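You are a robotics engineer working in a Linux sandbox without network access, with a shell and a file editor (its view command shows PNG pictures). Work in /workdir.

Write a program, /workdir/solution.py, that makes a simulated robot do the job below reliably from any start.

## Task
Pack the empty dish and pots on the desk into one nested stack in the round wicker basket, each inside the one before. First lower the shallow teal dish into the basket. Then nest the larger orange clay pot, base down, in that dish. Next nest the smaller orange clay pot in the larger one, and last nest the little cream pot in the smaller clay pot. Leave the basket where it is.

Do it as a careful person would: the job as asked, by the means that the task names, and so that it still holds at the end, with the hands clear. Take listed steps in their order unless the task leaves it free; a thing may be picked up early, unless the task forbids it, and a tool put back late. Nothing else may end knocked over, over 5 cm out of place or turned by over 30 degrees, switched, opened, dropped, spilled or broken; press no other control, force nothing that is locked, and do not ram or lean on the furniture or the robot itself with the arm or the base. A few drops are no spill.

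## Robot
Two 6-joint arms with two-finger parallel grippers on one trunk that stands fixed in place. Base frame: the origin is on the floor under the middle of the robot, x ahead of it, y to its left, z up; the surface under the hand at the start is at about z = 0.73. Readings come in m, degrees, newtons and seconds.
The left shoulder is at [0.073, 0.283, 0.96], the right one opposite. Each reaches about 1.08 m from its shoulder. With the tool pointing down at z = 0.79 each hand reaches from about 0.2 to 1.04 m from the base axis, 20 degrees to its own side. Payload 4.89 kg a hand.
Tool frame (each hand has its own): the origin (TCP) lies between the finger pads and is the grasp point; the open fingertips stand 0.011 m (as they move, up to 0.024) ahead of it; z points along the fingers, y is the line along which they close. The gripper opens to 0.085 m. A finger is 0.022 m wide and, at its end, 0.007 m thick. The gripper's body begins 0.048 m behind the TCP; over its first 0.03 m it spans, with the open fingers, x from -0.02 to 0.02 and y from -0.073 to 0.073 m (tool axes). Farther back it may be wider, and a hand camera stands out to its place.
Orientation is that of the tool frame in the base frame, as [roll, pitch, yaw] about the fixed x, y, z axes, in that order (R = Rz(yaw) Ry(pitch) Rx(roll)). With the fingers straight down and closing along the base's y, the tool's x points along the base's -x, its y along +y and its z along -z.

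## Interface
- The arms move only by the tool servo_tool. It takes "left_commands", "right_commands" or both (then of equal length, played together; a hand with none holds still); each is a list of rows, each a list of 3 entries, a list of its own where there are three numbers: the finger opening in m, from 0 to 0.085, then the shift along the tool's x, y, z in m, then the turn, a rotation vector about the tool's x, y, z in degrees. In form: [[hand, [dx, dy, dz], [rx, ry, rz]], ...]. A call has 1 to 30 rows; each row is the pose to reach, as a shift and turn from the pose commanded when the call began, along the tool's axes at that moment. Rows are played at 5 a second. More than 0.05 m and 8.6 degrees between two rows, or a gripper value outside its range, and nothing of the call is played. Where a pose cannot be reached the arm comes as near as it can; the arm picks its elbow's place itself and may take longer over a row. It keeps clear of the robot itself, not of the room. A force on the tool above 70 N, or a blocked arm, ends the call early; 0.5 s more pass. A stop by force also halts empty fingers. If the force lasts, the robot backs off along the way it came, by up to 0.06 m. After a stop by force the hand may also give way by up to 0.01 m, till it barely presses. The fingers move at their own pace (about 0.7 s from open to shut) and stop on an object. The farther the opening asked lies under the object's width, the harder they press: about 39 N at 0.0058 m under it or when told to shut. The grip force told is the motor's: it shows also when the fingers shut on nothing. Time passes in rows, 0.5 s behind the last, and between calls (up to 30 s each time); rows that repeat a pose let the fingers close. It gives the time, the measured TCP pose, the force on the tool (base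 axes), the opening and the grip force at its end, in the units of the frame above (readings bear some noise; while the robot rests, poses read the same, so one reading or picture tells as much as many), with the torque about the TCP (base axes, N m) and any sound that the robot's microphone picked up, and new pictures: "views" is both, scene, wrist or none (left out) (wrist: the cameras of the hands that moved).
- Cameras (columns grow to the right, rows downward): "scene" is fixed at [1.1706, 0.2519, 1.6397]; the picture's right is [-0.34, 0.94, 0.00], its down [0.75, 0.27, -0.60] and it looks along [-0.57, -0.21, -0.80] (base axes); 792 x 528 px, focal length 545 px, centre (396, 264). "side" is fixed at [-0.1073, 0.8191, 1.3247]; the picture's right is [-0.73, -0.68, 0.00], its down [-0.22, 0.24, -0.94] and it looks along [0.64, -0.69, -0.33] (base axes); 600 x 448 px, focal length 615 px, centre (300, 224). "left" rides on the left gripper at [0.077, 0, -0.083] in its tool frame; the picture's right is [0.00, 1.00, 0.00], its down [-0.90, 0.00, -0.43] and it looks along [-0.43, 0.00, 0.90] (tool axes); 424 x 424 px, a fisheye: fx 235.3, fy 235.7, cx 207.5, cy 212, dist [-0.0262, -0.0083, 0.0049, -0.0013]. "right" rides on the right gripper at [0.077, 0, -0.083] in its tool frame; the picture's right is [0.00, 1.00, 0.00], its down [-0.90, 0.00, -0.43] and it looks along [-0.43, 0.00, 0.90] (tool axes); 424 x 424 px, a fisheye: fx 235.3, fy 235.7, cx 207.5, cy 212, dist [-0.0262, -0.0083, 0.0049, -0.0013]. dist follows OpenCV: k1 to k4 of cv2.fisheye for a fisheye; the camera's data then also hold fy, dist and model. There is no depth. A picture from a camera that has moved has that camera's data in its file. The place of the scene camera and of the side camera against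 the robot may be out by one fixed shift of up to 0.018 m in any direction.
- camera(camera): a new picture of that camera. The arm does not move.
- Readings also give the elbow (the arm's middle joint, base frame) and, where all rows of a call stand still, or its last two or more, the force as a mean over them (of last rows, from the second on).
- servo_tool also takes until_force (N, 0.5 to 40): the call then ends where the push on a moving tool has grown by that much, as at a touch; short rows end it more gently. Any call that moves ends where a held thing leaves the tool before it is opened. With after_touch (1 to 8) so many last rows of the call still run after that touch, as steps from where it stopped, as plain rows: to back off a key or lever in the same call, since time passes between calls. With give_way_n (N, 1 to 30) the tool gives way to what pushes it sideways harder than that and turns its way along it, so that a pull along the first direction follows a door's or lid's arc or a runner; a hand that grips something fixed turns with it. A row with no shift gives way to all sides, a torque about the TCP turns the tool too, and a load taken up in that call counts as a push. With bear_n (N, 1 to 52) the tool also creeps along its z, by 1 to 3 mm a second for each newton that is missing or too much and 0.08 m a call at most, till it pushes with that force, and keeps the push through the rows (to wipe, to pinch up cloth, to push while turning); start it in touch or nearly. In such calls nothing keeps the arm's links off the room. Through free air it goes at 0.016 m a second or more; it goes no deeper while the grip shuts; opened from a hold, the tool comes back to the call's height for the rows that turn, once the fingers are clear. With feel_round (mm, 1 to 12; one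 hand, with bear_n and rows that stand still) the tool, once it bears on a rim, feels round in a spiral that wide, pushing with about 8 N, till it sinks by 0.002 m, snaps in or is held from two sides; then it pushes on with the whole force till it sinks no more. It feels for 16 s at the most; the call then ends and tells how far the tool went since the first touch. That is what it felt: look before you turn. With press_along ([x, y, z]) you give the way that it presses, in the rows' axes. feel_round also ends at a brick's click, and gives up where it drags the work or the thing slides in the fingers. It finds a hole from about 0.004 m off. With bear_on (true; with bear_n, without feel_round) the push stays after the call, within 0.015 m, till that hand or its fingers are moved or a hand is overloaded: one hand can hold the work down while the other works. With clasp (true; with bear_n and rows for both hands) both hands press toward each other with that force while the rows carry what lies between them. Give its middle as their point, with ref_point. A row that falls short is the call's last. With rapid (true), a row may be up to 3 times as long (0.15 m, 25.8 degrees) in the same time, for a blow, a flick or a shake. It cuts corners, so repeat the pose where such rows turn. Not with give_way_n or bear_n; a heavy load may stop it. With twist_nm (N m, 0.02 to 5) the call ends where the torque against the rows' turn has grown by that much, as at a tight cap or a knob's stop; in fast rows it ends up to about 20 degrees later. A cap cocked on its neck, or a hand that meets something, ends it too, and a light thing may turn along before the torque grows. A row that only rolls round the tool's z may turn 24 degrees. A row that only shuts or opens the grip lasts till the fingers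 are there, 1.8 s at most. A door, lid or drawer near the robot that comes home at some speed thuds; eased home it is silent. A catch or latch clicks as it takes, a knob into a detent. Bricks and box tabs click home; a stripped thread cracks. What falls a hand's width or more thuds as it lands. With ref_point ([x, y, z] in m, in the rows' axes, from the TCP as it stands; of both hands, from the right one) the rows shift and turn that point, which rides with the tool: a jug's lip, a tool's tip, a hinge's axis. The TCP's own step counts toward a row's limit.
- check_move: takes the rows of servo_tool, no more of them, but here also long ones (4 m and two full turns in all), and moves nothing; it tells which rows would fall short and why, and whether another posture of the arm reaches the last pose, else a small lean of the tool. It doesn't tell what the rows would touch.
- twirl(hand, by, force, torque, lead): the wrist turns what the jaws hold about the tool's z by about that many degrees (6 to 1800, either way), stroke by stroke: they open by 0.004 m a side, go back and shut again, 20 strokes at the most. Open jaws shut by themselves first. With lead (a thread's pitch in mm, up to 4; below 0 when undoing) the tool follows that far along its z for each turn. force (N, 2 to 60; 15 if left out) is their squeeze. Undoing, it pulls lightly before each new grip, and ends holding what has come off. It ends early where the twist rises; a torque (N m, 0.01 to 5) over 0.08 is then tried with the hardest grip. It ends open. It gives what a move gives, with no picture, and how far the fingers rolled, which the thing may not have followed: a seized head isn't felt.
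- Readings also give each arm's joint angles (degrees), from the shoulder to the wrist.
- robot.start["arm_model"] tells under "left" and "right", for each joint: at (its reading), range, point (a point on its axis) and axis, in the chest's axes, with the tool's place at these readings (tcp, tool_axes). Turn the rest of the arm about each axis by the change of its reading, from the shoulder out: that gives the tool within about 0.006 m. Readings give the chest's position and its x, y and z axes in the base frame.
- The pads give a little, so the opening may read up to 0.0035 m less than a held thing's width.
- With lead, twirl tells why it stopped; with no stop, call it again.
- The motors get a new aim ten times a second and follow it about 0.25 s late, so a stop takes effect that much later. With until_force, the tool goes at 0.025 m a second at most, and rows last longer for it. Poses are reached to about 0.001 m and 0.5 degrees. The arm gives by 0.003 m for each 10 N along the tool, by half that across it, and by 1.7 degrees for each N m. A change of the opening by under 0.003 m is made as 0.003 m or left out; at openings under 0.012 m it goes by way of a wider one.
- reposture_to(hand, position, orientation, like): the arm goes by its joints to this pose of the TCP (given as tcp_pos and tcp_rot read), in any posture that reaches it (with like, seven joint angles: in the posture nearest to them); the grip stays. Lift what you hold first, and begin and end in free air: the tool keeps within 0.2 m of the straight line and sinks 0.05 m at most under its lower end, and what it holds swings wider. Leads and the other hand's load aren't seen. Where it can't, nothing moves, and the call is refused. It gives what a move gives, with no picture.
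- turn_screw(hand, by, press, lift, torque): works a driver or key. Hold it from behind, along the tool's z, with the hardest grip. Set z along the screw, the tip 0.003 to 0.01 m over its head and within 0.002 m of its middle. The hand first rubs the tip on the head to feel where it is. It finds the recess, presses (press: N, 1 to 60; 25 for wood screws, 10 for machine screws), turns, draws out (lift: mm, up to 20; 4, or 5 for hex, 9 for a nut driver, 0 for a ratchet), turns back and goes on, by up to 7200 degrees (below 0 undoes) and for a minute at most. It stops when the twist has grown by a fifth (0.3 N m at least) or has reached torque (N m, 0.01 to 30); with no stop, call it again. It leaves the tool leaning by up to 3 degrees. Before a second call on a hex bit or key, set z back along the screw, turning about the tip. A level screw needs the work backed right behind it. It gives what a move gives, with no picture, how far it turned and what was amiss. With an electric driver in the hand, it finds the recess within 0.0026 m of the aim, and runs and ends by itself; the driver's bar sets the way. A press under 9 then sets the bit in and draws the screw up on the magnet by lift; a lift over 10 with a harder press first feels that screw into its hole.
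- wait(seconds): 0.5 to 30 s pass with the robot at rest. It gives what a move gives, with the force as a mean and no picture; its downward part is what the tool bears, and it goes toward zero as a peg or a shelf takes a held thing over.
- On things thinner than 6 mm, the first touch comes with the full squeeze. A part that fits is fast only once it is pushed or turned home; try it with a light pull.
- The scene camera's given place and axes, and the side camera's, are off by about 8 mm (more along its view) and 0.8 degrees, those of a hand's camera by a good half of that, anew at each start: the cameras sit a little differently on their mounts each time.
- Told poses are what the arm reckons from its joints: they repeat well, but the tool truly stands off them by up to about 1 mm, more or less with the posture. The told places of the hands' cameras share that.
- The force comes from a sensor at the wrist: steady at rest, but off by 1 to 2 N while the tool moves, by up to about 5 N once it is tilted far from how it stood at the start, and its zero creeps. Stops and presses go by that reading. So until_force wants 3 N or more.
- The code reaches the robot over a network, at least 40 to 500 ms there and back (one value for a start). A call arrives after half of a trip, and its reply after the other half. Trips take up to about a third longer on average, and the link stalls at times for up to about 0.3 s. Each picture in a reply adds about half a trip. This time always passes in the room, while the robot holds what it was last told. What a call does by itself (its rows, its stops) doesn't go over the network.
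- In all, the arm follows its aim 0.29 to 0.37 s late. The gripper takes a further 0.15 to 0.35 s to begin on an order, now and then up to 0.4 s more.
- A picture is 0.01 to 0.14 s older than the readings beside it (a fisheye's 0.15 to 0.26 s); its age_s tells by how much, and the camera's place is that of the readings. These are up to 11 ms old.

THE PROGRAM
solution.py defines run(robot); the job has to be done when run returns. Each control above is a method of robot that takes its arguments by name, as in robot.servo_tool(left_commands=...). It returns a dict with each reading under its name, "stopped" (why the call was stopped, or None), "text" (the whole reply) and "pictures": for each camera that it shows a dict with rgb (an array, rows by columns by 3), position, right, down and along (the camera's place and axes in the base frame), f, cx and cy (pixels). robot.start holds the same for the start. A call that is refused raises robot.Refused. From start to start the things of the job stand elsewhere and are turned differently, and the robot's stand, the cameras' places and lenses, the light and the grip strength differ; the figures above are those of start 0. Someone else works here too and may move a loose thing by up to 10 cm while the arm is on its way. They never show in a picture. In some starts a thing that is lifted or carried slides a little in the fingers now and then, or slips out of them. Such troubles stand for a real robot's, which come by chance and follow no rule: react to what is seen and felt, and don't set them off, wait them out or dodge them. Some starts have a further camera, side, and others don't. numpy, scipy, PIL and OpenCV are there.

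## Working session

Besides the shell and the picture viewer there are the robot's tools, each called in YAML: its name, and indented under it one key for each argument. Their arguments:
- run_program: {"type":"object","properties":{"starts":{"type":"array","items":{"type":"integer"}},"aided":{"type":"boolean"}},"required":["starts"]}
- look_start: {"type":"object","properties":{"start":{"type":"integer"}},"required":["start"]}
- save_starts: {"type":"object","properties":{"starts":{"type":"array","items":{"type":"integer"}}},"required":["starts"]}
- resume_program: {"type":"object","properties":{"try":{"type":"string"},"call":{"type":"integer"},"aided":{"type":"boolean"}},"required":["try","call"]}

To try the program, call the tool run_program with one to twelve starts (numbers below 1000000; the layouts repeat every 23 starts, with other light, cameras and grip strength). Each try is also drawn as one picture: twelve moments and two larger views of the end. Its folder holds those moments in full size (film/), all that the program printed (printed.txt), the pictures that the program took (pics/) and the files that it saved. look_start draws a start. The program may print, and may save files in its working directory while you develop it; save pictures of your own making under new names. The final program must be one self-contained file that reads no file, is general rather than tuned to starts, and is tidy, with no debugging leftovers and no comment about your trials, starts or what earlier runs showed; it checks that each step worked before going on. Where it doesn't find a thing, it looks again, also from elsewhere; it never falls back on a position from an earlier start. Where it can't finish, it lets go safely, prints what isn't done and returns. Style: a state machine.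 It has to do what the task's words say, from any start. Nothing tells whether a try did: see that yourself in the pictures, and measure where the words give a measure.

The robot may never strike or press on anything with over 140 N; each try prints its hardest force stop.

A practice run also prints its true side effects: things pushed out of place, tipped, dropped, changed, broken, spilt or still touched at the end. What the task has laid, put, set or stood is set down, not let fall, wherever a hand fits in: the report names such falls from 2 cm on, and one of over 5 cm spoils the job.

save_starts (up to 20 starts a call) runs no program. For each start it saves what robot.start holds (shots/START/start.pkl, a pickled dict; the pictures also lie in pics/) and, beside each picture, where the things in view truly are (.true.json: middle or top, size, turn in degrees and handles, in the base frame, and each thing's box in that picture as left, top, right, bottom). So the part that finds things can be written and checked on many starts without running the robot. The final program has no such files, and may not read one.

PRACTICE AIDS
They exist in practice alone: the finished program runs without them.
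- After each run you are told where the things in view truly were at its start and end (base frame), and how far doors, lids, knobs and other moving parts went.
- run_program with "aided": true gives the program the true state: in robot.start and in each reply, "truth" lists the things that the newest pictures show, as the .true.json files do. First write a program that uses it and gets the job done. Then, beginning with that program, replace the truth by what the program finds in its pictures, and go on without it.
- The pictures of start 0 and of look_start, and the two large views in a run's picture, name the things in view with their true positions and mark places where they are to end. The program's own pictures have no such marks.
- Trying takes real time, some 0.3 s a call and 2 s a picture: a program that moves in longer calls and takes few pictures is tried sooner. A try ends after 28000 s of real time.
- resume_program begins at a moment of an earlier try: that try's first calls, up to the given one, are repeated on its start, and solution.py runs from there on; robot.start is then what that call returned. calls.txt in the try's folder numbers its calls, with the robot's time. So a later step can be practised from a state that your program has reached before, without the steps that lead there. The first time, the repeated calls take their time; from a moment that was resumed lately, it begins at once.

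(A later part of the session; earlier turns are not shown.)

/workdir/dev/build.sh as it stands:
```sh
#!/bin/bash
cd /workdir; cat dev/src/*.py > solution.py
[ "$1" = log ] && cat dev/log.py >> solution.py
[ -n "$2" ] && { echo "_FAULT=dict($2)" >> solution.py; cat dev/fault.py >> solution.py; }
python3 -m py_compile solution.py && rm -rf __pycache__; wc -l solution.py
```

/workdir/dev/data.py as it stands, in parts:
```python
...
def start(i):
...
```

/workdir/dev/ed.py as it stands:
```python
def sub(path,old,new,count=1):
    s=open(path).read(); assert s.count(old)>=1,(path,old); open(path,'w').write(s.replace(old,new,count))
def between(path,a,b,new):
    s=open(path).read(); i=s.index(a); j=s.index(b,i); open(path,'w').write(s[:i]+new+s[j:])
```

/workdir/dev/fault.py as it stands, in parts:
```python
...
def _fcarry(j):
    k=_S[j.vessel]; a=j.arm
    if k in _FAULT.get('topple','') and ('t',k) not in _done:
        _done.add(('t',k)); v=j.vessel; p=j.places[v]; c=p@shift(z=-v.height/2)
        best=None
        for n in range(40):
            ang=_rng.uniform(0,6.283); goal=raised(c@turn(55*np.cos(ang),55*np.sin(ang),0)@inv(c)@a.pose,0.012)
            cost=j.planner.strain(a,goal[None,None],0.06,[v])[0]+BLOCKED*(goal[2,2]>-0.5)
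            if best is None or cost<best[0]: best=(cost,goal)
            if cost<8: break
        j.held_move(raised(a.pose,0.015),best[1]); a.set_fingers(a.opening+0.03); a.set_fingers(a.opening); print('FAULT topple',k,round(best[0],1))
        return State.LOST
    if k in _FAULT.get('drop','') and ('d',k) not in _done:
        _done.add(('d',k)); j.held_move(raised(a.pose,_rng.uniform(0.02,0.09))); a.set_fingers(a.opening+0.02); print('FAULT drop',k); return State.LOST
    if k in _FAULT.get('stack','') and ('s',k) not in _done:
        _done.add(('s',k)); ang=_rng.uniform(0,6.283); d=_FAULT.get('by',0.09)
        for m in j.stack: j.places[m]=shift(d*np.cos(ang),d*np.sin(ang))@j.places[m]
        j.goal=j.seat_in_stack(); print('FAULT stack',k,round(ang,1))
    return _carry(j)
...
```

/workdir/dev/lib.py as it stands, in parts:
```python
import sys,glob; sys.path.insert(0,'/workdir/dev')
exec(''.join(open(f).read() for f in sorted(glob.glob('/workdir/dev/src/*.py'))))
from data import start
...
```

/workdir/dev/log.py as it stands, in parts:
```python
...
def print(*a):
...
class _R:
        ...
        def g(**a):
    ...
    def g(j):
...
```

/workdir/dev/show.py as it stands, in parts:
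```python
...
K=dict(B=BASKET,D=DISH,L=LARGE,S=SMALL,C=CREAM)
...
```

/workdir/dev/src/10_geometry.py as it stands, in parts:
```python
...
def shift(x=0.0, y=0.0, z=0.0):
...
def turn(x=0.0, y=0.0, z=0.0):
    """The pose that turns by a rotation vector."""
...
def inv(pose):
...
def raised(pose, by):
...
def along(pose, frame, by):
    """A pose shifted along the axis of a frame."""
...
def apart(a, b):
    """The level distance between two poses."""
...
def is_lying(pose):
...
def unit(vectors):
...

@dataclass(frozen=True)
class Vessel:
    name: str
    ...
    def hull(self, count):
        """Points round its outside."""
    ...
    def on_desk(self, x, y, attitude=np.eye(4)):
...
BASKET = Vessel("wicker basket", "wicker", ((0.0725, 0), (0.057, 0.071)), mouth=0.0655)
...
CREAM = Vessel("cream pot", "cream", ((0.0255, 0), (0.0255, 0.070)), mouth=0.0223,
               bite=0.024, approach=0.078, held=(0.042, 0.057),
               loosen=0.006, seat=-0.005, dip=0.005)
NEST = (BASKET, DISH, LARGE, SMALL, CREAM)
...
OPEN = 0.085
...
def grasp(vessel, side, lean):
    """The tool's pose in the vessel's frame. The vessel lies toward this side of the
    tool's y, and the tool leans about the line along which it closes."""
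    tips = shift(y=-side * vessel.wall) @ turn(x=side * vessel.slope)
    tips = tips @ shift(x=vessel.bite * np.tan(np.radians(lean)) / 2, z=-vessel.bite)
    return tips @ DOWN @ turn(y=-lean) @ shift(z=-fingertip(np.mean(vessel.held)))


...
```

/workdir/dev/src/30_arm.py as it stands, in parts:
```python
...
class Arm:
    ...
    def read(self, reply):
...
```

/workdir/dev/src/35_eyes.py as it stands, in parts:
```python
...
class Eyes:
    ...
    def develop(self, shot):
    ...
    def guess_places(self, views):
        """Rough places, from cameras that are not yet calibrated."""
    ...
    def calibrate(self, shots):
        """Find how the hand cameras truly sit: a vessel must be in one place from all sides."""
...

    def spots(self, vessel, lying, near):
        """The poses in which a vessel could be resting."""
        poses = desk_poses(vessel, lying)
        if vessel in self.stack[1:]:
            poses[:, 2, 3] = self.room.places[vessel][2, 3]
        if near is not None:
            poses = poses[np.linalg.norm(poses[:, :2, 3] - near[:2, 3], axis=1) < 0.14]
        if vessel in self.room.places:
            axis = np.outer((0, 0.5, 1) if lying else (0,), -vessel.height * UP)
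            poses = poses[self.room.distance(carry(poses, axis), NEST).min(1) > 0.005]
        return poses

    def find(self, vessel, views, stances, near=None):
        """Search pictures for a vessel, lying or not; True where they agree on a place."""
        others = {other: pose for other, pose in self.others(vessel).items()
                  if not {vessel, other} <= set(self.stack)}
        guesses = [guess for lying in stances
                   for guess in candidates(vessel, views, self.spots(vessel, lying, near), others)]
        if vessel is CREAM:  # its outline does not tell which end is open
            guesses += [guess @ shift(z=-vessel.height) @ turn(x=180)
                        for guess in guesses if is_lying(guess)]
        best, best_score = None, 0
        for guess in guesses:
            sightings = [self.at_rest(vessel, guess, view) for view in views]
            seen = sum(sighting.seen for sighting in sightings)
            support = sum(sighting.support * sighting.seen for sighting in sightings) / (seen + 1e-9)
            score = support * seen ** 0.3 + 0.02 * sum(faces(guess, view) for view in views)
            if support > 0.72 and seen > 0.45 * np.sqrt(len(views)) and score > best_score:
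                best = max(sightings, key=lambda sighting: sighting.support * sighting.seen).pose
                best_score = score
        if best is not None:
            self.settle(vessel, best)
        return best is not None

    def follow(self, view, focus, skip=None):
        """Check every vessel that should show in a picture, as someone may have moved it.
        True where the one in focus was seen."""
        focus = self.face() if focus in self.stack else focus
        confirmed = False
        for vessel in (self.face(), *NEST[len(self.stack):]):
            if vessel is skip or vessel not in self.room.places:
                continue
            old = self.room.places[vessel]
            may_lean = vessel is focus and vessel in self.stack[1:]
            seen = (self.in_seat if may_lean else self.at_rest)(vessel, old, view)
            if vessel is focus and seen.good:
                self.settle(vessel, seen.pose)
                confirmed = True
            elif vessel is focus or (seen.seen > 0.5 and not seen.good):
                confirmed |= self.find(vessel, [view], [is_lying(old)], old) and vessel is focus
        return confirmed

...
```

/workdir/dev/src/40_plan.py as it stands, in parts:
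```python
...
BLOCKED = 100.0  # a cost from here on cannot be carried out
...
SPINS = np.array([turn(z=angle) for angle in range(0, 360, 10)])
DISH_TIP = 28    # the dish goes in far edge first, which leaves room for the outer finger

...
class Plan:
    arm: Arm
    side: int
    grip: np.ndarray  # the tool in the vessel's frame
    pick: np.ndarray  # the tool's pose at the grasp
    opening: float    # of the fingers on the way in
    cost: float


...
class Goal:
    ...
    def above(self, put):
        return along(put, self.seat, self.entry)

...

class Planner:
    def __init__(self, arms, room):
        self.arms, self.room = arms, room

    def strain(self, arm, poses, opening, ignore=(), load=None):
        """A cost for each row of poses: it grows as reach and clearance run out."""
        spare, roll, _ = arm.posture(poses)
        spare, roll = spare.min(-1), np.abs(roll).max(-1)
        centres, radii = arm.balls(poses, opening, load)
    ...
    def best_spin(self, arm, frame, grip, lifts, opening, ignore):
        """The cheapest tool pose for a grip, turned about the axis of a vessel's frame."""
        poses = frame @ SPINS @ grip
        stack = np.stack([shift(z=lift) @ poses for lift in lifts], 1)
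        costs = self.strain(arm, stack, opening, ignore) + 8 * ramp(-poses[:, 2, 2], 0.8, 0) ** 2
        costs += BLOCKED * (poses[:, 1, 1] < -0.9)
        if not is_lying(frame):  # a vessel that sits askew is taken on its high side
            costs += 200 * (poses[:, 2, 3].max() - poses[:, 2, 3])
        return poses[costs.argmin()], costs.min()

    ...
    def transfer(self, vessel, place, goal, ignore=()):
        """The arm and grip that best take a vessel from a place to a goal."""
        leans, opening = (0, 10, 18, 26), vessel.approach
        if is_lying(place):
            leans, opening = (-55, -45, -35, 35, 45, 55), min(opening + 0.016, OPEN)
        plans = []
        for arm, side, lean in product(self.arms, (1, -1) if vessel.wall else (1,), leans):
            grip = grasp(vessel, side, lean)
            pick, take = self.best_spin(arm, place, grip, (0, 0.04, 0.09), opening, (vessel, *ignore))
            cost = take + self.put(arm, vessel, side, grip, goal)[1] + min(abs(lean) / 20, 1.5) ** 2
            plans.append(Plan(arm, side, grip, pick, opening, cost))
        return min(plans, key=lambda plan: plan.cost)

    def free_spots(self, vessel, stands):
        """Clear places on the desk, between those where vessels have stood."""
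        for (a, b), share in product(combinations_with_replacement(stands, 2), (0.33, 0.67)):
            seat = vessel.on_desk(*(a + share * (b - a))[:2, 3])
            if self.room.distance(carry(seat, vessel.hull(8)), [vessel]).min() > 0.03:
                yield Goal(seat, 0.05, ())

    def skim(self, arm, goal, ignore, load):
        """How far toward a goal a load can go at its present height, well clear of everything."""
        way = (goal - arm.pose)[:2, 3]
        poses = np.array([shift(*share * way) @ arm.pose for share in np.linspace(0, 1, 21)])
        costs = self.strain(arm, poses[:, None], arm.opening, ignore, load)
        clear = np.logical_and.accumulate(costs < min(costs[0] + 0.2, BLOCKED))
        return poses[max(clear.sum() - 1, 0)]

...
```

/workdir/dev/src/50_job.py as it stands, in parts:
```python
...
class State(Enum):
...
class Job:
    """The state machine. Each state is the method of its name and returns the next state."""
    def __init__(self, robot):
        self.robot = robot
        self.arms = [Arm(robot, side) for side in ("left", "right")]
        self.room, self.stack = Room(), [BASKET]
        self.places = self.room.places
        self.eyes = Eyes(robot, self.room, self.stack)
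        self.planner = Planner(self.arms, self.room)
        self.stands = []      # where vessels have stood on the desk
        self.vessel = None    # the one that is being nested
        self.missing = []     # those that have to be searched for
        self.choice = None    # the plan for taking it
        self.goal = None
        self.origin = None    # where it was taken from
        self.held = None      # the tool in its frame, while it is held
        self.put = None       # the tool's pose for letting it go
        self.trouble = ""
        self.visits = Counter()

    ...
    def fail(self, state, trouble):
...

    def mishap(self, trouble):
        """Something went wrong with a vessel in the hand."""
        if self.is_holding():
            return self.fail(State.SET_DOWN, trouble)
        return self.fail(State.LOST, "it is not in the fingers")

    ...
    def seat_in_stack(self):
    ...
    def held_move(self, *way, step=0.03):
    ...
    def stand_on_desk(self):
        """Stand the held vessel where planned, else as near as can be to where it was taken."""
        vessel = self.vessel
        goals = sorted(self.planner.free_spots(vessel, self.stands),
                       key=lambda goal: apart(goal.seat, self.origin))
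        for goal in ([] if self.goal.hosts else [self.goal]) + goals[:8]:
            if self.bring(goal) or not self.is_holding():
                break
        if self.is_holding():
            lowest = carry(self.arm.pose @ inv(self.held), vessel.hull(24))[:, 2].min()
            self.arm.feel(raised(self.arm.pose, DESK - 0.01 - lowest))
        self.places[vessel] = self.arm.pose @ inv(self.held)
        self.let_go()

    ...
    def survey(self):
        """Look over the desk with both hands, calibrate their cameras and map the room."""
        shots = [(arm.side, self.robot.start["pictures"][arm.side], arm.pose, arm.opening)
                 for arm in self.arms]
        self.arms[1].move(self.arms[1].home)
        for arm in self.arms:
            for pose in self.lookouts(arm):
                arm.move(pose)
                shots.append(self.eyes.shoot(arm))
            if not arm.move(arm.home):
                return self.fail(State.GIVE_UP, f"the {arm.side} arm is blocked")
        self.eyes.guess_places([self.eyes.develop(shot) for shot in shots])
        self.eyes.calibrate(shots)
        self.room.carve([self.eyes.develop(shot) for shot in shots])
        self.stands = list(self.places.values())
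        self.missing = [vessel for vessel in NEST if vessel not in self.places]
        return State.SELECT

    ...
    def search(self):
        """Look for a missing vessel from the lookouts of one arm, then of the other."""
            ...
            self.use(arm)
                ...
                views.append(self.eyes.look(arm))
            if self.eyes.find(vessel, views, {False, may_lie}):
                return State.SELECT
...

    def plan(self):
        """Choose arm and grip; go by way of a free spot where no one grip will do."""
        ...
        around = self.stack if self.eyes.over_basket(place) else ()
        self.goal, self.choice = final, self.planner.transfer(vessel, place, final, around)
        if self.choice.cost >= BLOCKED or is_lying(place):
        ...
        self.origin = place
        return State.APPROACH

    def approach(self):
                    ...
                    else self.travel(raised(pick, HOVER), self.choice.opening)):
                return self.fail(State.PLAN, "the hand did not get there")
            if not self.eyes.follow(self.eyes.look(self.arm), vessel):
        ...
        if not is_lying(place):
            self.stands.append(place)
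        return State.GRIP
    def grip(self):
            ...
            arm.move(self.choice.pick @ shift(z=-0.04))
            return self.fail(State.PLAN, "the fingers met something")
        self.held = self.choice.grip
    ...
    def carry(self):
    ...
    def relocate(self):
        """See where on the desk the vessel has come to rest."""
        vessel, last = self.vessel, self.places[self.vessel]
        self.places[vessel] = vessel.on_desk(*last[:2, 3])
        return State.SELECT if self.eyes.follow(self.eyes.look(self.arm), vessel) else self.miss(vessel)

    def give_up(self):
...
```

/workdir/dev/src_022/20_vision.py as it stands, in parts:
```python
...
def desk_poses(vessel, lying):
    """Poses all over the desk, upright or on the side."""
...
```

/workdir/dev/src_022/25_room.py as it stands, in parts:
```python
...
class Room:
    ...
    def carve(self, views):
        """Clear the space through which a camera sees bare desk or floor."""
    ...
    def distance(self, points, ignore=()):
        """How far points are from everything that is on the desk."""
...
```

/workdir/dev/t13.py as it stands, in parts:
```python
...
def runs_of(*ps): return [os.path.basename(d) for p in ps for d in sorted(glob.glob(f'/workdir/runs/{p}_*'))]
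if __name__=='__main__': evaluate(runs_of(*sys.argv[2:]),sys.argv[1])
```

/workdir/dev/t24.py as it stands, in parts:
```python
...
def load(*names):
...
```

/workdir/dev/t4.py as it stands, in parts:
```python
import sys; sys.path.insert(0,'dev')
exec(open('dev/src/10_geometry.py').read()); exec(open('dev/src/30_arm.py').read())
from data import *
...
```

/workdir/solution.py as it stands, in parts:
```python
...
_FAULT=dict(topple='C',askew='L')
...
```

```bash
cd /workdir && python3 - <<'E'
import sys; sys.path.insert(0,'dev')
from ed import sub, between
G,V,A,Y,P,J=['dev/src/'+n for n in ('10_geometry.py','20_vision.py','30_arm.py','35_eyes.py','40_plan.py','50_job.py')]
sub(G,"vessel.bite * np.tan(np.radians(lean)) / 2","vessel.bite * np.clip(np.tan(np.radians(lean)), -1.2, 1.2) / 2")
sub(P,"leans, opening = (-55, -45, -35, 35, 45, 55), min","leans, opening = LYING, min")
sub(P,"DISH_TIP = 28","LYING=(-55, -45, -35, 35, 45, 55)\nDISH_TIP = 28")
E
cat > dev/t25.py <<'E'
# coverage of lying grips
from t13 import *
import lib, types, time
def job_of(run):
    n=int(run.split('start')[1]); s,_=start(n%23)
    shots,T=pickle.load(open(f'/workdir/runs/{run}/survey.pkl','rb'))
    j=Job(types.SimpleNamespace(start=s)); e=j.eyes
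    e.guess_places([e.develop(x) for x in shots]); e.calibrate(shots); j.room.carve([e.develop(x) for x in shots]); j.stands=list(j.places.values()); return j
def fill(j,v):
    for m in NEST[1:NEST.index(v)]:
        j.vessel=m; j.places[m]=j.seat_in_stack().seat; j.stack.append(m)
    j.vessel=v
if __name__=='__main__':
    rng=np.random.default_rng(0); v=K[sys.argv[1]]; out=[]
    for run in runs_of('025'):
        j=job_of(run); fill(j,v); p0=j.places[v]; b=j.places[BASKET]
        for k in range(8):
            while True:
                xy=p0[:2,3]+rng.uniform(0,0.5)*(b-p0)[:2,3]+rng.normal(0,0.05,2); way=rng.uniform(-180,180)
                lean=90 if v is CREAM else 81
                p=v.on_desk(*xy,turn(z=way)@turn(y=lean))
                if j.room.distance(carry(p,v.hull(8)),[v]).min()>0.01 and xy[0]>p0[0,3]-0.04: break
            j.places[v]=p; r=[]
            for leans in ((-55,-45,-35,35,45,55),(-65,65),(-75,75)):
                lib.LYING=leans
                goals=sorted(j.planner.free_spots(v,j.stands),key=lambda g:apart(g.seat,b))[::3]
                best=min((j.planner.transfer(v,p,g) for g in goals),key=lambda q:q.cost); r.append(best.cost)
            out.append(r); print(run,xy.round(2),round(way),'d%.2f'%apart(p,b),np.round(r,1),flush=True)
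    out=np.array(out); print((out[:,0]<100).mean(),(out[:,:2].min(1)<100).mean(),(out.min(1)<100).mean())
E
cd dev; time python3 t25.py C
```

```text
025_start117 [ 0.78 -0.01] 83 d0.13 [ 6.7  8.6 10.9]
025_start117 [ 0.67 -0.1 ] -179 d0.21 [2.5 4.1 6. ]
025_start117 [ 0.75 -0.05] -28 d0.14 [130.6 135.2 128.4]
025_start117 [ 0.75 -0.09] 53 d0.13 [107.9   6.6   7.2]
025_start117 [ 0.76 -0.12] -40 d0.13 [110.5  10.    8.6]
025_start117 [ 0.72 -0.05] -68 d0.17 [3.6 4.7 6.5]
025_start117 [ 0.73 -0.03] -51 d0.17 [4.5 5.9 6.7]
025_start117 [ 0.82 -0.  ] -58 d0.11 [140.7 134.8 136.6]
025_start120 [0.63 0.05] 44 d0.22 [2.6 4.9 6.7]
025_start120 [ 0.68 -0.01] -94 d0.17 [3.1 4.3 6.2]
025_start120 [ 0.69 -0.09] -161 d0.16 [2.5 4.1 5.9]
025_start120 [0.59 0.06] 29 d0.27 [2.5 5.  6.8]
025_start120 [0.62 0.05] 159 d0.23 [2.5 4.1 5.9]
025_start120 [0.62 0.07] 178 d0.24 [2.5 4.1 5.9]
025_start120 [ 0.63 -0.04] 84 d0.21 [2.6 4.4 6.2]
025_start120 [0.72 0.  ] 82 d0.13 [109.9 110.4  11.1]
025_start121 [ 0.73 -0.1 ] -96 d0.15 [4.  5.7 7.6]
025_start121 [ 0.65 -0.06] 84 d0.22 [2.6 4.4 6.2]
025_start121 [0.79 0.01] -25 d0.10 [147.5 140.  137.1]
025_start121 [ 0.72 -0.11] 31 d0.16 [118.4 111.2  11.9]
025_start121 [ 0.67 -0.08] -76 d0.20 [2.8 4.6 6.5]
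025_start121 [ 0.76 -0.15] 125 d0.14 [7.6 6.4 7.6]
025_start121 [ 0.71 -0.01] -164 d0.17 [2.5 4.1 6. ]
025_start121 [ 0.76 -0.04] -81 d0.11 [125.6 122.1 120.3]
025_start122 [0.61 0.  ] 131 d0.12 [119.4 120.2 122.9]
025_start122 [ 0.59 -0.08] -4 d0.18 [  2.6 109.  113.7]
025_start122 [0.58 0.03] -38 d0.13 [7.4 6.9 7.9]
025_start122 [ 0.6 -0.1] 173 d0.19 [2.6 4.2 6. ]
025_start122 [ 0.6  -0.02] 62 d0.14 [112.3 110.3   8.2]
025_start122 [ 0.57 -0.1 ] 166 d0.20 [2.5 4.2 6. ]
025_start122 [ 0.57 -0.01] -157 d0.16 [2.7 4.3 6.1]
025_start122 [ 0.57 -0.06] 133 d0.18 [2.5 4.1 6. ]
025_start123 [ 0.59 -0.07] 63 d0.27 [2.5 4.5 6.4]
025_start123 [0.72 0.  ] 3 d0.13 [136.9 171.8 145.7]
025_start123 [ 0.66 -0.07] -109 d0.20 [2.7 4.2 6.1]
025_start123 [ 0.68 -0.18] 113 d0.25 [2.5 4.1 6. ]
025_start123 [0.67 0.  ] -157 d0.18 [2.5 4.  5.9]
025_start123 [ 0.65 -0.02] 136 d0.20 [2.5 4.1 5.9]
025_start123 [ 0.58 -0.01] 108 d0.27 [2.6 4.2 6. ]
025_start123 [ 0.66 -0.09] -50 d0.21 [2.6 4.8 6.7]
025_start124 [ 0.67 -0.16] -33 d0.19 [2.6 5.2 7. ]
025_start124 [ 0.69 -0.15] -130 d0.17 [2.6 4.2 6. ]
025_start124 [0.68 0.03] 124 d0.21 [2.6 4.2 6. ]
025_start124 [ 0.63 -0.16] 1 d0.23 [  2.5 109.  124.4]
025_start124 [ 0.69 -0.17] 131 d0.18 [2.5 4.1 6. ]
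025_start124 [ 0.71 -0.12] 25 d0.15 [121.6 112.1 114.3]
025_start124 [ 0.67 -0.17] -9 d0.20 [  2.6 109.  120.5]
025_start124 [ 0.73 -0.17] 25 d0.15 [123.9 113.7 125.6]
0.7291666666666666 0.7708333333333334 0.8333333333333334
real	0m51.502s
user	0m52.442s
sys	0m1.620s
```

```bash
cd /workdir && python3 - <<'E'
import sys; sys.path.insert(0,'dev')
from ed import sub, between
G,V,A,Y,P,J=['dev/src/'+n for n in ('10_geometry.py','20_vision.py','30_arm.py','35_eyes.py','40_plan.py','50_job.py')]
sub(G,"vessel.bite * np.clip(np.tan(np.radians(lean)), -1.2, 1.2) / 2","vessel.bite * np.clip(lean / 100, -0.6, 0.6)")
sub(P,"LYING=(-55, -45, -35, 35, 45, 55)\n","")
between(P,"            leans, opening = LYING","        plans = []",'''            leans = np.outer((-1, 1), (75, 90, 105) if is_lying(goal.seat) else (35, 45, 55)).ravel()
            opening = min(opening + 0.016, OPEN)
''')
sub(P,"        return along(put, self.seat, self.entry)","        return along(put, self.seat, self.entry) if self.hosts else raised(put, self.entry)")
sub(P,"        self.arms, self.room = arms, room\n","""        self.arms, self.room = arms, room
        self.stands = []  # where vessels have stood on the desk
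        self.failed = []  # tool poses from which a grasp did not work
""")
sub(P,"""        if not is_lying(frame):  # a vessel""","""        for failed in self.failed:
            costs += 20 * (np.abs(poses - failed) < (0.4, 0.4, 0.4, 0.03)).all((1, 2))
        if not is_lying(frame):  # a vessel""")
between(P,"    def free_spots","    def skim",'''    def free_spots(self, vessel, attitude=np.eye(4)):
        """Clear places on the desk, between those where vessels have stood."""
        for (a, b), share in product(combinations_with_replacement(self.stands, 2), (0.33, 0.67)):
            x, y = (a + share * (b - a))[:2, 3] + attitude[:2, 2] * vessel.height / 2
            seat = vessel.on_desk(x, y, attitude)
            if self.room.distance(carry(seat, vessel.hull(8)), [vessel]).min() > 0.03:
                yield Goal(seat, 0.05, ())

    def detour(self, vessel, place, final, ignore):
        """The plan that takes a vessel to the free spot from which it best goes on, if any. Where
        the cream pot lies so that it cannot be stood up, it is laid with its mouth toward the robot."""
        options = [(goal, self.transfer(vessel, goal.seat, final).cost) for goal in self.free_spots(vessel)]
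        if vessel is CREAM and is_lying(place):
            options += [(goal, 15) for goal in self.free_spots(vessel, turn(y=-90))]
        plans = []
        for goal, onward in options:
            plans.append(self.transfer(vessel, place, goal, ignore))
            plans[-1].cost += onward + 5 * apart(goal.seat, final.seat)
        return min(plans, key=lambda plan: plan.cost, default=None)

''')
# plan carries its goal
s=open(P).read(); i=s.index("@dataclass\nclass Plan:"); j=s.index("@dataclass\nclass Goal:"); k=s.index("class Planner:")
s=s[:i]+s[j:k]+s[i:j].replace("    cost: float\n","    goal: Goal\n    cost: float\n")+s[k:]
s=s.replace("Plan(arm, side, grip, pick, opening, cost)","Plan(arm, side, grip, pick, opening, goal, cost)")
open(P,'w').write(s)
between(J,"        self.goal, self.choice = final,","        return State.APPROACH",'''        choice = self.planner.transfer(vessel, place, final, around)
        if choice.cost >= BLOCKED or is_lying(place):
            choice = self.planner.detour(vessel, place, final, around)
        if choice is None or choice.cost >= BLOCKED:
            return self.fail(State.GIVE_UP, "no hand can reach it clear of other things")
        self.choice, self.goal, self.origin = choice, choice.goal, place
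''')
sub(J,"        self.stands = []      # where vessels have stood on the desk\n","")
sub(J,"self.stands = list","self.planner.stands = list")
sub(J,"self.stands.append(place)","self.planner.stands.append(place)")
sub(J,'''        goals = sorted(self.planner.free_spots(vessel, self.stands),
                       key=lambda goal: apart(goal.seat, self.origin))''','''        goals = sorted(self.planner.free_spots(vessel), key=lambda goal: apart(goal.seat, self.origin))''')
sub(J,'''    def mishap(self, trouble):''','''    def replan(self, trouble):
        """A grasp did not work: choose another."""
        self.planner.failed.append(self.choice.pick)
        return self.fail(State.PLAN, trouble)

    def mishap(self, trouble):''')
sub(J,'self.fail(State.PLAN, "the hand did not get there")','self.replan("the hand did not get there")')
sub(J,'self.fail(State.PLAN, "the fingers met something")','self.replan("the fingers met something")')
sub(J,'''        vessel, last = self.vessel, self.places[self.vessel]
        self.places[vessel] = vessel.on_desk(*last[:2, 3])
''','''        vessel, last = self.vessel, self.places[self.vessel]
        if not is_lying(last):
            self.places[vessel] = vessel.on_desk(*last[:2, 3])
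''')
sub(J,"self.eyes.find(vessel, views, {False, may_lie})","self.eyes.find(vessel, views, {False, may_lie}, 0.35)")
between(Y,"    def spots(self","        if vessel in self.room.places:\n            axis",'''    def spots(self, vessel, lying, reach):
        """The poses in which a vessel could be resting, within reach of its last place."""
        poses = desk_poses(vessel, lying)
        if vessel in self.stack[1:]:
            poses[:, 2, 3] = self.room.places[vessel][2, 3]
''')
sub(Y,'''        if vessel in self.room.places:
            axis =''','''        if vessel in self.room.places:
            poses = poses[np.linalg.norm((poses - self.room.places[vessel])[:, :2, 3], axis=1) < reach]
            axis =''')
sub(Y,"def find(self, vessel, views, stances, near=None):","def find(self, vessel, views, stances, reach):")
sub(Y,"self.spots(vessel, lying, near)","self.spots(vessel, lying, reach)")
sub(Y,"[is_lying(old)], old)","[is_lying(old)], 0.14)")
sub('dev/t25.py',"j.stands=list","j.planner.stands=list")
between('dev/t25.py',"            j.places[v]=p; r=[]","    out=np.array","""            j.places[v]=p; t=time.time(); c=j.planner.detour(v,p,j.seat_in_stack(),()); out.append(c.cost)
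            print(run,xy.round(2),round(way),'d%.2f'%apart(p,b),round(c.cost,1),is_lying(c.goal.seat),c.goal.seat[:2,3].round(2),'%.1fs'%(time.time()-t),flush=True)
""")
sub('dev/t25.py',"(out[:,0]<100).mean(),(out[:,:2].min(1)<100).mean(),(out.min(1)<100).mean()","(out<100).mean()")
E
cd dev; time python3 t25.py C | awk '$0~/True/ || $(NF-4)>9 || NF<3'
```

```text
025_start117 [ 0.78 -0.01] 83 d0.13 7.4 False [ 0.75 -0.07] 2.6s
025_start117 [ 0.67 -0.1 ] -179 d0.21 3.8 False [ 0.73 -0.18] 2.7s
025_start117 [ 0.75 -0.05] -28 d0.14 19.3 True [ 0.7  -0.01] 2.6s
025_start117 [ 0.75 -0.09] 53 d0.13 18.7 True [0.75 0.04] 2.5s
025_start117 [ 0.76 -0.12] -40 d0.13 19.2 True [ 0.7  -0.01] 2.4s
025_start117 [ 0.72 -0.05] -68 d0.17 4.0 False [ 0.75 -0.07] 2.5s
025_start117 [ 0.73 -0.03] -51 d0.17 5.3 False [ 0.75 -0.07] 2.5s
025_start117 [ 0.82 -0.  ] -58 d0.11 19.3 True [ 0.7  -0.01] 2.5s
025_start120 [ 0.69 -0.09] -161 d0.16 3.7 False [ 0.68 -0.03] 2.8s
025_start120 [0.62 0.05] 159 d0.23 3.7 False [ 0.68 -0.03] 2.7s
025_start120 [0.62 0.07] 178 d0.24 3.7 False [ 0.68 -0.03] 2.7s
025_start120 [ 0.63 -0.04] 84 d0.21 3.6 False [ 0.68 -0.03] 2.6s
025_start120 [0.72 0.  ] 82 d0.13 23.1 True [ 0.63 -0.06] 2.6s
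025_start121 [ 0.73 -0.1 ] -96 d0.15 5.0 False [ 0.74 -0.03] 2.5s
025_start121 [ 0.65 -0.06] 84 d0.22 3.5 False [ 0.74 -0.03] 2.6s
025_start121 [0.79 0.01] -25 d0.10 20.4 True [0.67 0.03] 2.5s
025_start121 [ 0.72 -0.11] 31 d0.16 19.0 True [0.72 0.07] 2.6s
025_start121 [ 0.67 -0.08] -76 d0.20 3.7 False [ 0.74 -0.03] 2.6s
025_start121 [ 0.76 -0.04] -81 d0.11 124.3 False [ 0.74 -0.03] 2.5s
025_start122 [0.61 0.  ] 131 d0.12 119.5 False [ 0.59 -0.02] 1.8s
025_start122 [ 0.59 -0.08] -4 d0.18 3.3 False [ 0.59 -0.02] 1.8s
025_start122 [0.58 0.03] -38 d0.13 7.9 False [ 0.59 -0.02] 1.9s
025_start122 [ 0.6 -0.1] 173 d0.19 3.4 False [ 0.59 -0.02] 1.9s
025_start122 [ 0.6  -0.02] 62 d0.14 18.5 True [0.81 0.17] 1.9s
025_start122 [ 0.57 -0.1 ] 166 d0.20 3.4 False [ 0.59 -0.02] 1.8s
025_start122 [ 0.57 -0.01] -157 d0.16 3.4 False [ 0.63 -0.09] 1.8s
025_start122 [ 0.57 -0.06] 133 d0.18 3.3 False [ 0.59 -0.02] 1.8s
025_start123 [ 0.59 -0.07] 63 d0.27 3.6 False [ 0.69 -0.04] 2.6s
025_start123 [0.72 0.  ] 3 d0.13 120.2 True [0.6  0.18] 2.6s
025_start123 [ 0.66 -0.07] -109 d0.20 3.7 False [ 0.69 -0.04] 2.6s
025_start123 [ 0.68 -0.18] 113 d0.25 3.7 False [ 0.69 -0.04] 2.6s
025_start123 [0.67 0.  ] -157 d0.18 3.7 False [ 0.72 -0.12] 2.5s
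025_start123 [ 0.65 -0.02] 136 d0.20 3.7 False [ 0.69 -0.04] 2.5s
025_start123 [ 0.58 -0.01] 108 d0.27 3.7 False [ 0.69 -0.04] 2.5s
025_start123 [ 0.66 -0.09] -50 d0.21 3.6 False [ 0.69 -0.04] 2.6s
025_start124 [ 0.67 -0.16] -33 d0.19 3.3 False [ 0.72 -0.11] 2.0s
025_start124 [ 0.69 -0.15] -130 d0.17 3.5 False [ 0.74 -0.22] 2.0s
025_start124 [0.68 0.03] 124 d0.21 3.6 False [ 0.67 -0.01] 2.0s
025_start124 [ 0.63 -0.16] 1 d0.23 3.3 False [ 0.72 -0.11] 2.0s
025_start124 [ 0.69 -0.17] 131 d0.18 3.5 False [ 0.67 -0.01] 2.0s
025_start124 [ 0.71 -0.12] 25 d0.15 19.2 True [ 0.64 -0.01] 2.0s
025_start124 [ 0.67 -0.17] -9 d0.20 3.3 False [ 0.72 -0.11] 2.0s
025_start124 [ 0.73 -0.17] 25 d0.15 19.2 True [ 0.64 -0.01] 2.0sawk: cmd. line:1: (FILENAME=- FNR=49) fatal: attempt to access field -3

real	2m20.747s
user	2m21.587s
sys	0m1.419s
```

```bash
cd /workdir && python3 - <<'E'
import sys; sys.path.insert(0,'dev')
from ed import sub, between
sub('dev/fault.py',"_done.add(('t',k)); v=j.vessel; p=j.places[v]; c=p@shift(z=-v.height/2)","""_done.add(('t',k)); v=j.vessel
        if _FAULT.get('toward'):
            d=(j.places[BASKET]-j.places[v])[:2,3]; j.held_move(shift(*d*max(0,1-0.165/np.linalg.norm(d)))@a.pose)
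        p=j.places[v]; c=p@shift(z=-v.height/2)""")
sub('dev/fault.py',"            if best is None or cost<best[0]","""            if _FAULT.get('toward'): cost+=50*(unit((goal@inv(a.pose)@p)[:2,2])@unit(d)<0.9)
            if best is None or cost<best[0]""")
E
dev/build.sh log "topple='C',toward=True"
```

```text
1502 solution.py
```

run_program:
  starts: [125,126,127,128]
  aided: true

```text
start 125: the program ran to its end; ended at 250 s after 109 calls; force stops 0; side effects: brush pot broken; picture: runs/026_start125/film.png
truly, at the start (base frame, m): sorting dish middle [0.918, 0.163, 0.748], turned -122.0 degrees; wicker pot middle [0.723, -0.001, 0.766], turned 70.0 degrees; clay flower pot middle [0.625, -0.195, 0.781], turned -29.0 degrees; clay flower pot middle [0.62, 0.246, 0.771], turned 136.0 degrees; brush pot middle [0.588, 0.082, 0.765], turned -33.0 degrees; printer scan key middle [0.857, 0.338, 0.922], slid to -0.0 (shut 0.0, open 0.002); printer copy key middle [0.857, 0.374, 0.922], slid to -0.0 (shut 0.0, open 0.002); printer power key middle [0.857, 0.41, 0.922], slid to -0.0 (shut 0.0, open 0.002); pencil case middle [0.61, -0.39, 0.759]; computer mouse middle [0.779, -0.224, 0.747], turned -86.0 degrees; ink hatch middle [0.946, 0.365, 0.936], turned to -0.0 degrees (shut 0.0, open 95.0)
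truly, at the end (base frame, m): sorting dish middle [0.725, -0.003, 0.753], turned -140.0 degrees; wicker pot middle [0.725, -0.002, 0.766], turned 72.0 degrees; clay flower pot middle [0.725, -0.004, 0.801], turned -22.0 degrees; clay flower pot middle [0.725, -0.004, 0.798], turned 113.0 degrees; brush pot middle [4.861, -2.188, -59.969], turned -154.0 degrees; pencil case middle [0.61, -0.39, 0.759]; jotter middle [0.68, -0.605, 0.749], turned -89.0 degrees
truly, parts that move: printer scan key slides from 0 (shut) to 2 (open) mm: -0 at the start, -0 to -0 on the way, -0 at the end; printer copy key slides from 0 (shut) to 2 (open) mm: -0 at the start, -0 to -0 on the way, -0 at the end; printer power key slides from 0 (shut) to 2 (open) mm: -0 at the start, -0 to -0 on the way, -0 at the end; ink hatch turns from 0 (shut) to 95 (open) degrees: -0 at the start, -0 to -0 on the way, -0 at the end; printer output flap turns from 0 (shut) to 90 (open) degrees: 0 at the start, 0 to 0 on the way, 0 at the end; keyboard space key slides from 0 (shut) to 2 (open) mm: -0 at the start, -0 to -0 on the way, -0 at the end; keyboard z key slides from 0 (shut) to 2 (open) mm: -0 at the start, -0 to -0 on the way, -0 at the end; keyboard save key slides from 0 (shut) to 2 (open) mm: -0 at the start, -0 to -0 on the way, -0 at the end

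start 126: the program ran to its end; ended at 453 s after 154 calls; force stops 0; side effects: brush pot tipped; picture: runs/026_start126/film.png
truly, at the start (base frame, m): sorting dish middle [0.812, 0.121, 0.748], turned -135.0 degrees; wicker pot middle [0.881, -0.082, 0.766], turned -66.0 degrees; clay flower pot middle [0.649, -0.049, 0.781], turned -82.0 degrees; clay flower pot middle [0.798, 0.333, 0.771], turned 18.0 degrees; brush pot middle [0.671, 0.121, 0.765], turned -32.0 degrees; pencil case middle [0.66, -0.39, 0.759]; computer mouse middle [0.829, -0.224, 0.747], turned -86.0 degrees
truly, at the end (base frame, m): sorting dish middle [0.889, -0.09, 0.753], turned -122.0 degrees; wicker pot middle [0.888, -0.09, 0.766], turned -66.0 degrees; clay flower pot middle [0.888, -0.088, 0.801], turned -95.0 degrees; clay flower pot middle [0.888, -0.089, 0.798], turned -50.0 degrees; brush pot middle [0.8, -0.024, 0.755], turned 46.0 degrees; pencil case middle [0.66, -0.39, 0.759]
truly, parts that move: printer scan key slides from 0 (shut) to 2 (open) mm: -0 at the start, -0 to -0 on the way, -0 at the end; printer copy key slides from 0 (shut) to 2 (open) mm: -0 at the start, -0 to -0 on the way, -0 at the end; printer power key slides from 0 (shut) to 2 (open) mm: -0 at the start, -0 to -0 on the way, -0 at the end; ink hatch turns from 0 (shut) to 95 (open) degrees: -0 at the start, -0 to -0 on the way, -0 at the end; printer output flap turns from 0 (shut) to 90 (open) degrees: 0 at the start, 0 to 0 on the way, 0 at the end; keyboard space key slides from 0 (shut) to 2 (open) mm: -0 at the start, -0 to -0 on the way, -0 at the end; keyboard save key slides from 0 (shut) to 2 (open) mm: -0 at the start, -0 to -0 on the way, -0 at the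 end; keyboard z key slides from 0 (shut) to 2 (open) mm: -0 at the start, -0 to -0 on the way, -0 at the end

start 127: the program ran to its end; ended at 298 s after 140 calls; force stops 0; side effects: none; picture: runs/026_start127/film.png
truly, at the start (base frame, m): sorting dish middle [0.884, 0.133, 0.748], turned 57.0 degrees; wicker pot middle [0.816, -0.054, 0.766], turned 93.0 degrees; clay flower pot middle [0.591, -0.176, 0.781], turned -87.0 degrees; clay flower pot middle [0.649, 0.247, 0.771], turned 166.0 degrees; brush pot middle [0.729, 0.098, 0.765], turned 31.0 degrees; printer scan key middle [0.857, 0.288, 0.922], slid to -0.0 (shut 0.0, open 0.002); printer copy key middle [0.857, 0.324, 0.922], slid to -0.0 (shut 0.0, open 0.002); printer power key middle [0.857, 0.36, 0.922], slid to -0.0 (shut 0.0, open 0.002); ink hatch middle [0.946, 0.315, 0.936], turned to -0.0 degrees (shut 0.0, open 95.0); printer output flap middle [0.836, 0.485, 0.814], turned to 0.0 degrees (shut 0.0, open 90.0); computer mouse middle [0.779, -0.274, 0.747], turned -86.0 degrees
truly, at the end (base frame, m): sorting dish middle [0.816, -0.049, 0.753], turned -4.0 degrees; wicker pot middle [0.816, -0.049, 0.766], turned 92.0 degrees; clay flower pot middle [0.816, -0.047, 0.801], turned -77.0 degrees; clay flower pot middle [0.816, -0.046, 0.808], turned 157.0 degrees; brush pot middle [0.817, -0.046, 0.809], turned -52.0 degrees; pencil case middle [0.61, -0.44, 0.759]
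truly, parts that move: printer scan key slides from 0 (shut) to 2 (open) mm: -0 at the start, -0 to -0 on the way, -0 at the end; printer copy key slides from 0 (shut) to 2 (open) mm: -0 at the start, -0 to -0 on the way, -0 at the end; printer power key slides from 0 (shut) to 2 (open) mm: -0 at the start, -0 to -0 on the way, -0 at the end; ink hatch turns from 0 (shut) to 95 (open) degrees: -0 at the start, -0 to -0 on the way, -0 at the end; printer output flap turns from 0 (shut) to 90 (open) degrees: 0 at the start, 0 to 0 on the way, 0 at the end; keyboard space key slides from 0 (shut) to 2 (open) mm: -0 at the start, -0 to -0 on the way, -0 at the end; keyboard z key slides from 0 (shut) to 2 (open) mm: -0 at the start, -0 to -0 on the way, -0 at the end; keyboard print key slides from 0 (shut) to 2 (open) mm: -0 at the start, -0 to -0 on the way, -0 at the end

start 128: the program ran to its end; ended at 614 s after 208 calls; force stops 0; side effects: brush pot tipped; picture: runs/026_start128/film.png
truly, at the start (base frame, m): sorting dish middle [0.882, 0.162, 0.748], turned -149.0 degrees; wicker pot middle [0.869, -0.02, 0.766], turned 12.0 degrees; clay flower pot middle [0.64, -0.117, 0.781], turned 6.0 degrees; clay flower pot middle [0.755, 0.343, 0.771], turned -45.0 degrees; brush pot middle [0.69, 0.153, 0.765], turned -85.0 degrees; pencil case middle [0.66, -0.39, 0.759]; computer mouse middle [0.829, -0.224, 0.747], turned -86.0 degrees
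truly, at the end (base frame, m): sorting dish middle [0.889, -0.03, 0.753], turned -128.0 degrees; wicker pot middle [0.888, -0.03, 0.765], turned 12.0 degrees; clay flower pot middle [0.882, -0.025, 0.799], turned -8.0 degrees; clay flower pot middle [0.881, -0.021, 0.806], turned -113.0 degrees; brush pot middle [0.814, 0.063, 0.755], turned -135.0 degrees; pencil case middle [0.66, -0.39, 0.759]
truly, parts that move: printer scan key slides from 0 (shut) to 2 (open) mm: -0 at the start, -0 to -0 on the way, -0 at the end; printer copy key slides from 0 (shut) to 2 (open) mm: -0 at the start, -0 to -0 on the way, -0 at the end; printer power key slides from 0 (shut) to 2 (open) mm: -0 at the start, -0 to -0 on the way, -0 at the end; ink hatch turns from 0 (shut) to 95 (open) degrees: -0 at the start, -0 to -0 on the way, -0 at the end; printer output flap turns from 0 (shut) to 90 (open) degrees: 0 at the start, 0 to 0 on the way, 0 at the end; keyboard space key slides from 0 (shut) to 2 (open) mm: -0 at the start, -0 to -0 on the way, -0 at the end; keyboard save key slides from 0 (shut) to 2 (open) mm: -0 at the start, -0 to -0 on the way, -0 at the end; keyboard z key slides from 0 (shut) to 2 (open) mm: -0 at the start, -0 to -0 on the way, -0 at the end
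```

```bash
cd /workdir && python3 dev/summ.py 026; for d in runs/026_*; do echo == $d; grep -A60 "FAULT topple" $d/log.txt | grep "plan\|search\|set_down\|lift" | cut -c1-130; done
```

```text
026_start125 ['109', '249.5'] D12/t0 L0/t1 S42/t2 end 0/0/2/2/29 | aim:D:6:q0.97
       teal dish: it has been moved
       FAULT topple C 50.0
       cream pot: the cream pot is not seen where it should be
       cream pot: the cream pot cannot be found
       Not nested: cream pot (the cream pot cannot be found).
026_start126 ['154', '453.1'] D15/t0 L0/t2 S34/t2 end 0/0/4/4/89 | approach:C:1:q0.29 approach:C:1:q0.06 approach:C:1:q0.24 approach:C:1:q0.29 approach:C:1:q0.38 approach:C:1:q0.27 approach:C:1:q0.28 approach:C:1:q0.50
       FAULT topple C 50.0
       cream pot: the cream pot is not seen where it should be
       cream pot: the cream pot is not seen where it should be
       cream pot: it has been moved
       cream pot: the cream pot is not seen where it should be
       cream pot: it has been moved
       cream pot: it has been moved
       cream pot: the cream pot is not seen where it should be
       cream pot: it has been moved
       cream pot: it has been moved
       cream pot: too many attempts to plan
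       Not nested: cream pot (too many attempts to plan).
026_start127 ['140', '297.8'] D13/t0 L0/t2 S31/t4 C22/t4 end 0/0/4/4/4 | approach:C:1:q0.71 lift:C:25:qNone approach:C:3:q0.70 lift:C:15:q0.65 approach:C:1:q0.32
       STOP stopped in row 6 (right hand): the held thing left the tool; the commanded pose is now the measured one
       cream pot: it is not in the fingers
       FAULT topple C 50.0
       cream pot: it has been moved
       cream pot: it has been moved
026_start128 ['Not', 'nested:'] D15/t0 L0/t2 S31/t2 end 0/0/17/17/90 | approach:C:1:q0.19 approach:C:1:q0.32 approach:C:2:q0.44 approach:C:2:q0.31 approach:C:2:q0.29 approach:C:2:q0.04 approach:C:2:q0.00 approach:C:2:q0.30
       FAULT topple C 50.0
       cream pot: it has been moved
       cream pot: the cream pot is not seen where it should be
       cream pot: the cream pot is not seen where it should be
       cream pot: it has been moved
       cream pot: the cream pot is not seen where it should be
       cream pot: the cream pot is not seen where it should be
       cream pot: the cream pot is not seen where it should be
       cream pot: the cream pot is not seen where it should be
       cream pot: too many attempts to plan
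       Not nested: cream pot (too many attempts to plan).
       The stack still leans by 11 degrees.
== runs/026_start125
108 240.8 search   C [4.861, -2.188, -59.969] t29 err[-4271, 2271, 60772] t56 q0.39/1.00 w85.3 f[0, 0, 0] 
== runs/026_start126
 96 199.7 search   C [0.8, -0.024, 0.755] t89 err[-1, 1, 0] t90 q0.33/0.73 w85.2 f[1, 0, 0] 
 96 199.7 plan      w85.2 f[1, 0, 0] left cost 3.83 side 1 tooltilt 45 roll 15 hosts 0
107 238.4 search   C [0.8, -0.024, 0.755] t89 err[0, 0, 0] t90 q0.34/1.00 w84.7 f[0, 1, 0] 
107 238.4 plan      w84.7 f[0, 1, 0] right cost 4.57 side 1 tooltilt 48 roll 25 hosts 0
110 259.8 plan      w85.2 f[-6, -2, 14] left cost 3.83 side 1 tooltilt 45 roll 15 hosts 0
130 322.8 search   C [0.8, -0.024, 0.755] t89 err[0, 1, 0] t90 q0.35/0.74 w85.2 f[0, 0, 0] 
130 322.8 plan      w85.2 f[0, 0, 0] left cost 3.82 side 1 tooltilt 45 roll 14 hosts 0
133 344.2 plan      w84.7 f[1, 2, -1] right cost 4.04 side 1 tooltilt 40 roll 35 hosts 0
136 363.9 plan      w85.2 f[0, -1, 1] left cost 3.83 side 1 tooltilt 45 roll 15 hosts 0
147 402.6 search   C [0.8, -0.024, 0.755] t89 err[0, 0, 0] t90 q0.00/1.00 w84.7 f[0, 0, 0] 
147 402.6 plan      w84.7 f[0, 0, 0] right cost 4.57 side 1 tooltilt 48 roll 25 hosts 0
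150 425.1 plan      w85.2 f[-2, -2, 7] left cost 3.83 side 1 tooltilt 45 roll 15 hosts 0
cream pot: too many attempts to plan
Not nested: cream pot (too many attempts to plan).
== runs/026_start127
 97 187.9 plan      w85.1 f[-1, 0, 1] left cost 3.52 side 1 tooltilt 45 roll -9 hosts 0
102 209.0 plan      w84.8 f[2, 0, 0] left cost 3.52 side 1 tooltilt 45 roll 2 hosts 0
110 228.6 lift     C [0.696, 0.112, 0.78] t89 err[-15, 1, 12] t106 q0.65/0.68 w51.7 f[2, 0, -2] 
116 248.5 set_down C [0.652, -0.06, 0.765] t0 err[-14, -23, 17] t0 w58.0 f[3, 1, -1] 
117 248.5 plan      w58.0 f[3, 1, -1] right cost 0.00 side 1 tooltilt 0 roll 0 hosts 4
123 264.3 plan      w78.5 f[0, 0, 1] right cost 0.00 side 1 tooltilt 0 roll -0 hosts 4
131 275.4 lift     C [0.605, -0.081, 0.79] t0 err[0, 1, 1] t1 q0.86/0.64 w49.7 f[0, 0, -3] 
== runs/026_start128
 88 190.7 plan      w85.1 f[2, -1, 0] right cost 4.78 side 1 tooltilt 48 roll 42 hosts 0
 91 206.1 plan      w85.1 f[-4, 1, 3] left cost 3.86 side 1 tooltilt 45 roll 29 hosts 0
111 269.5 search   C [0.814, 0.063, 0.755] t90 err[2, -1, 0] t90 q0.49/0.64 w85.1 f[0, 0, 0] 
111 269.5 plan      w85.1 f[0, 0, 0] left cost 3.86 side 1 tooltilt 45 roll 29 hosts 0
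122 307.8 search   C [0.814, 0.063, 0.755] t90 err[1, 0, 0] t90 q0.21/1.00 w85.1 f[1, 0, 0] 
122 307.8 plan      w85.1 f[1, 0, 0] right cost 22.40 side 1 tooltilt 25 roll -108 hosts 0
126 333.2 plan      w85.1 f[0, 0, 1] left cost 3.86 side 1 tooltilt 45 roll 28 hosts 0
147 400.7 search   C [0.814, 0.063, 0.755] t90 err[2, -1, 0] t90 q0.56/0.60 w85.1 f[0, 0, 0] 
147 400.7 plan      w85.1 f[0, 0, 0] left cost 3.87 side 1 tooltilt 45 roll 29 hosts 0
167 468.4 search   C [0.814, 0.063, 0.755] t90 err[2, -1, 0] t90 q0.39/0.14 w85.1 f[0, 1, 0] 
167 468.4 plan      w85.1 f[0, 1, 0] left cost 3.87 side 1 tooltilt 45 roll 29 hosts 0
187 536.5 search   C [0.814, 0.063, 0.755] t90 err[2, -1, 0] t90 q0.48/0.60 w85.1 f[0, 0, 0] 
187 536.5 plan      w85.1 f[0, 0, 0] left cost 3.87 side 1 tooltilt 45 roll 30 hosts 0
207 605.7 search   C [0.814, 0.063, 0.755] t90 err[2, 0, 0] t90 q0.00/0.00 w85.1 f[0, 0, 0] 
cream pot: too many attempts to plan
Not nested: cream pot (too many attempts to plan).
```

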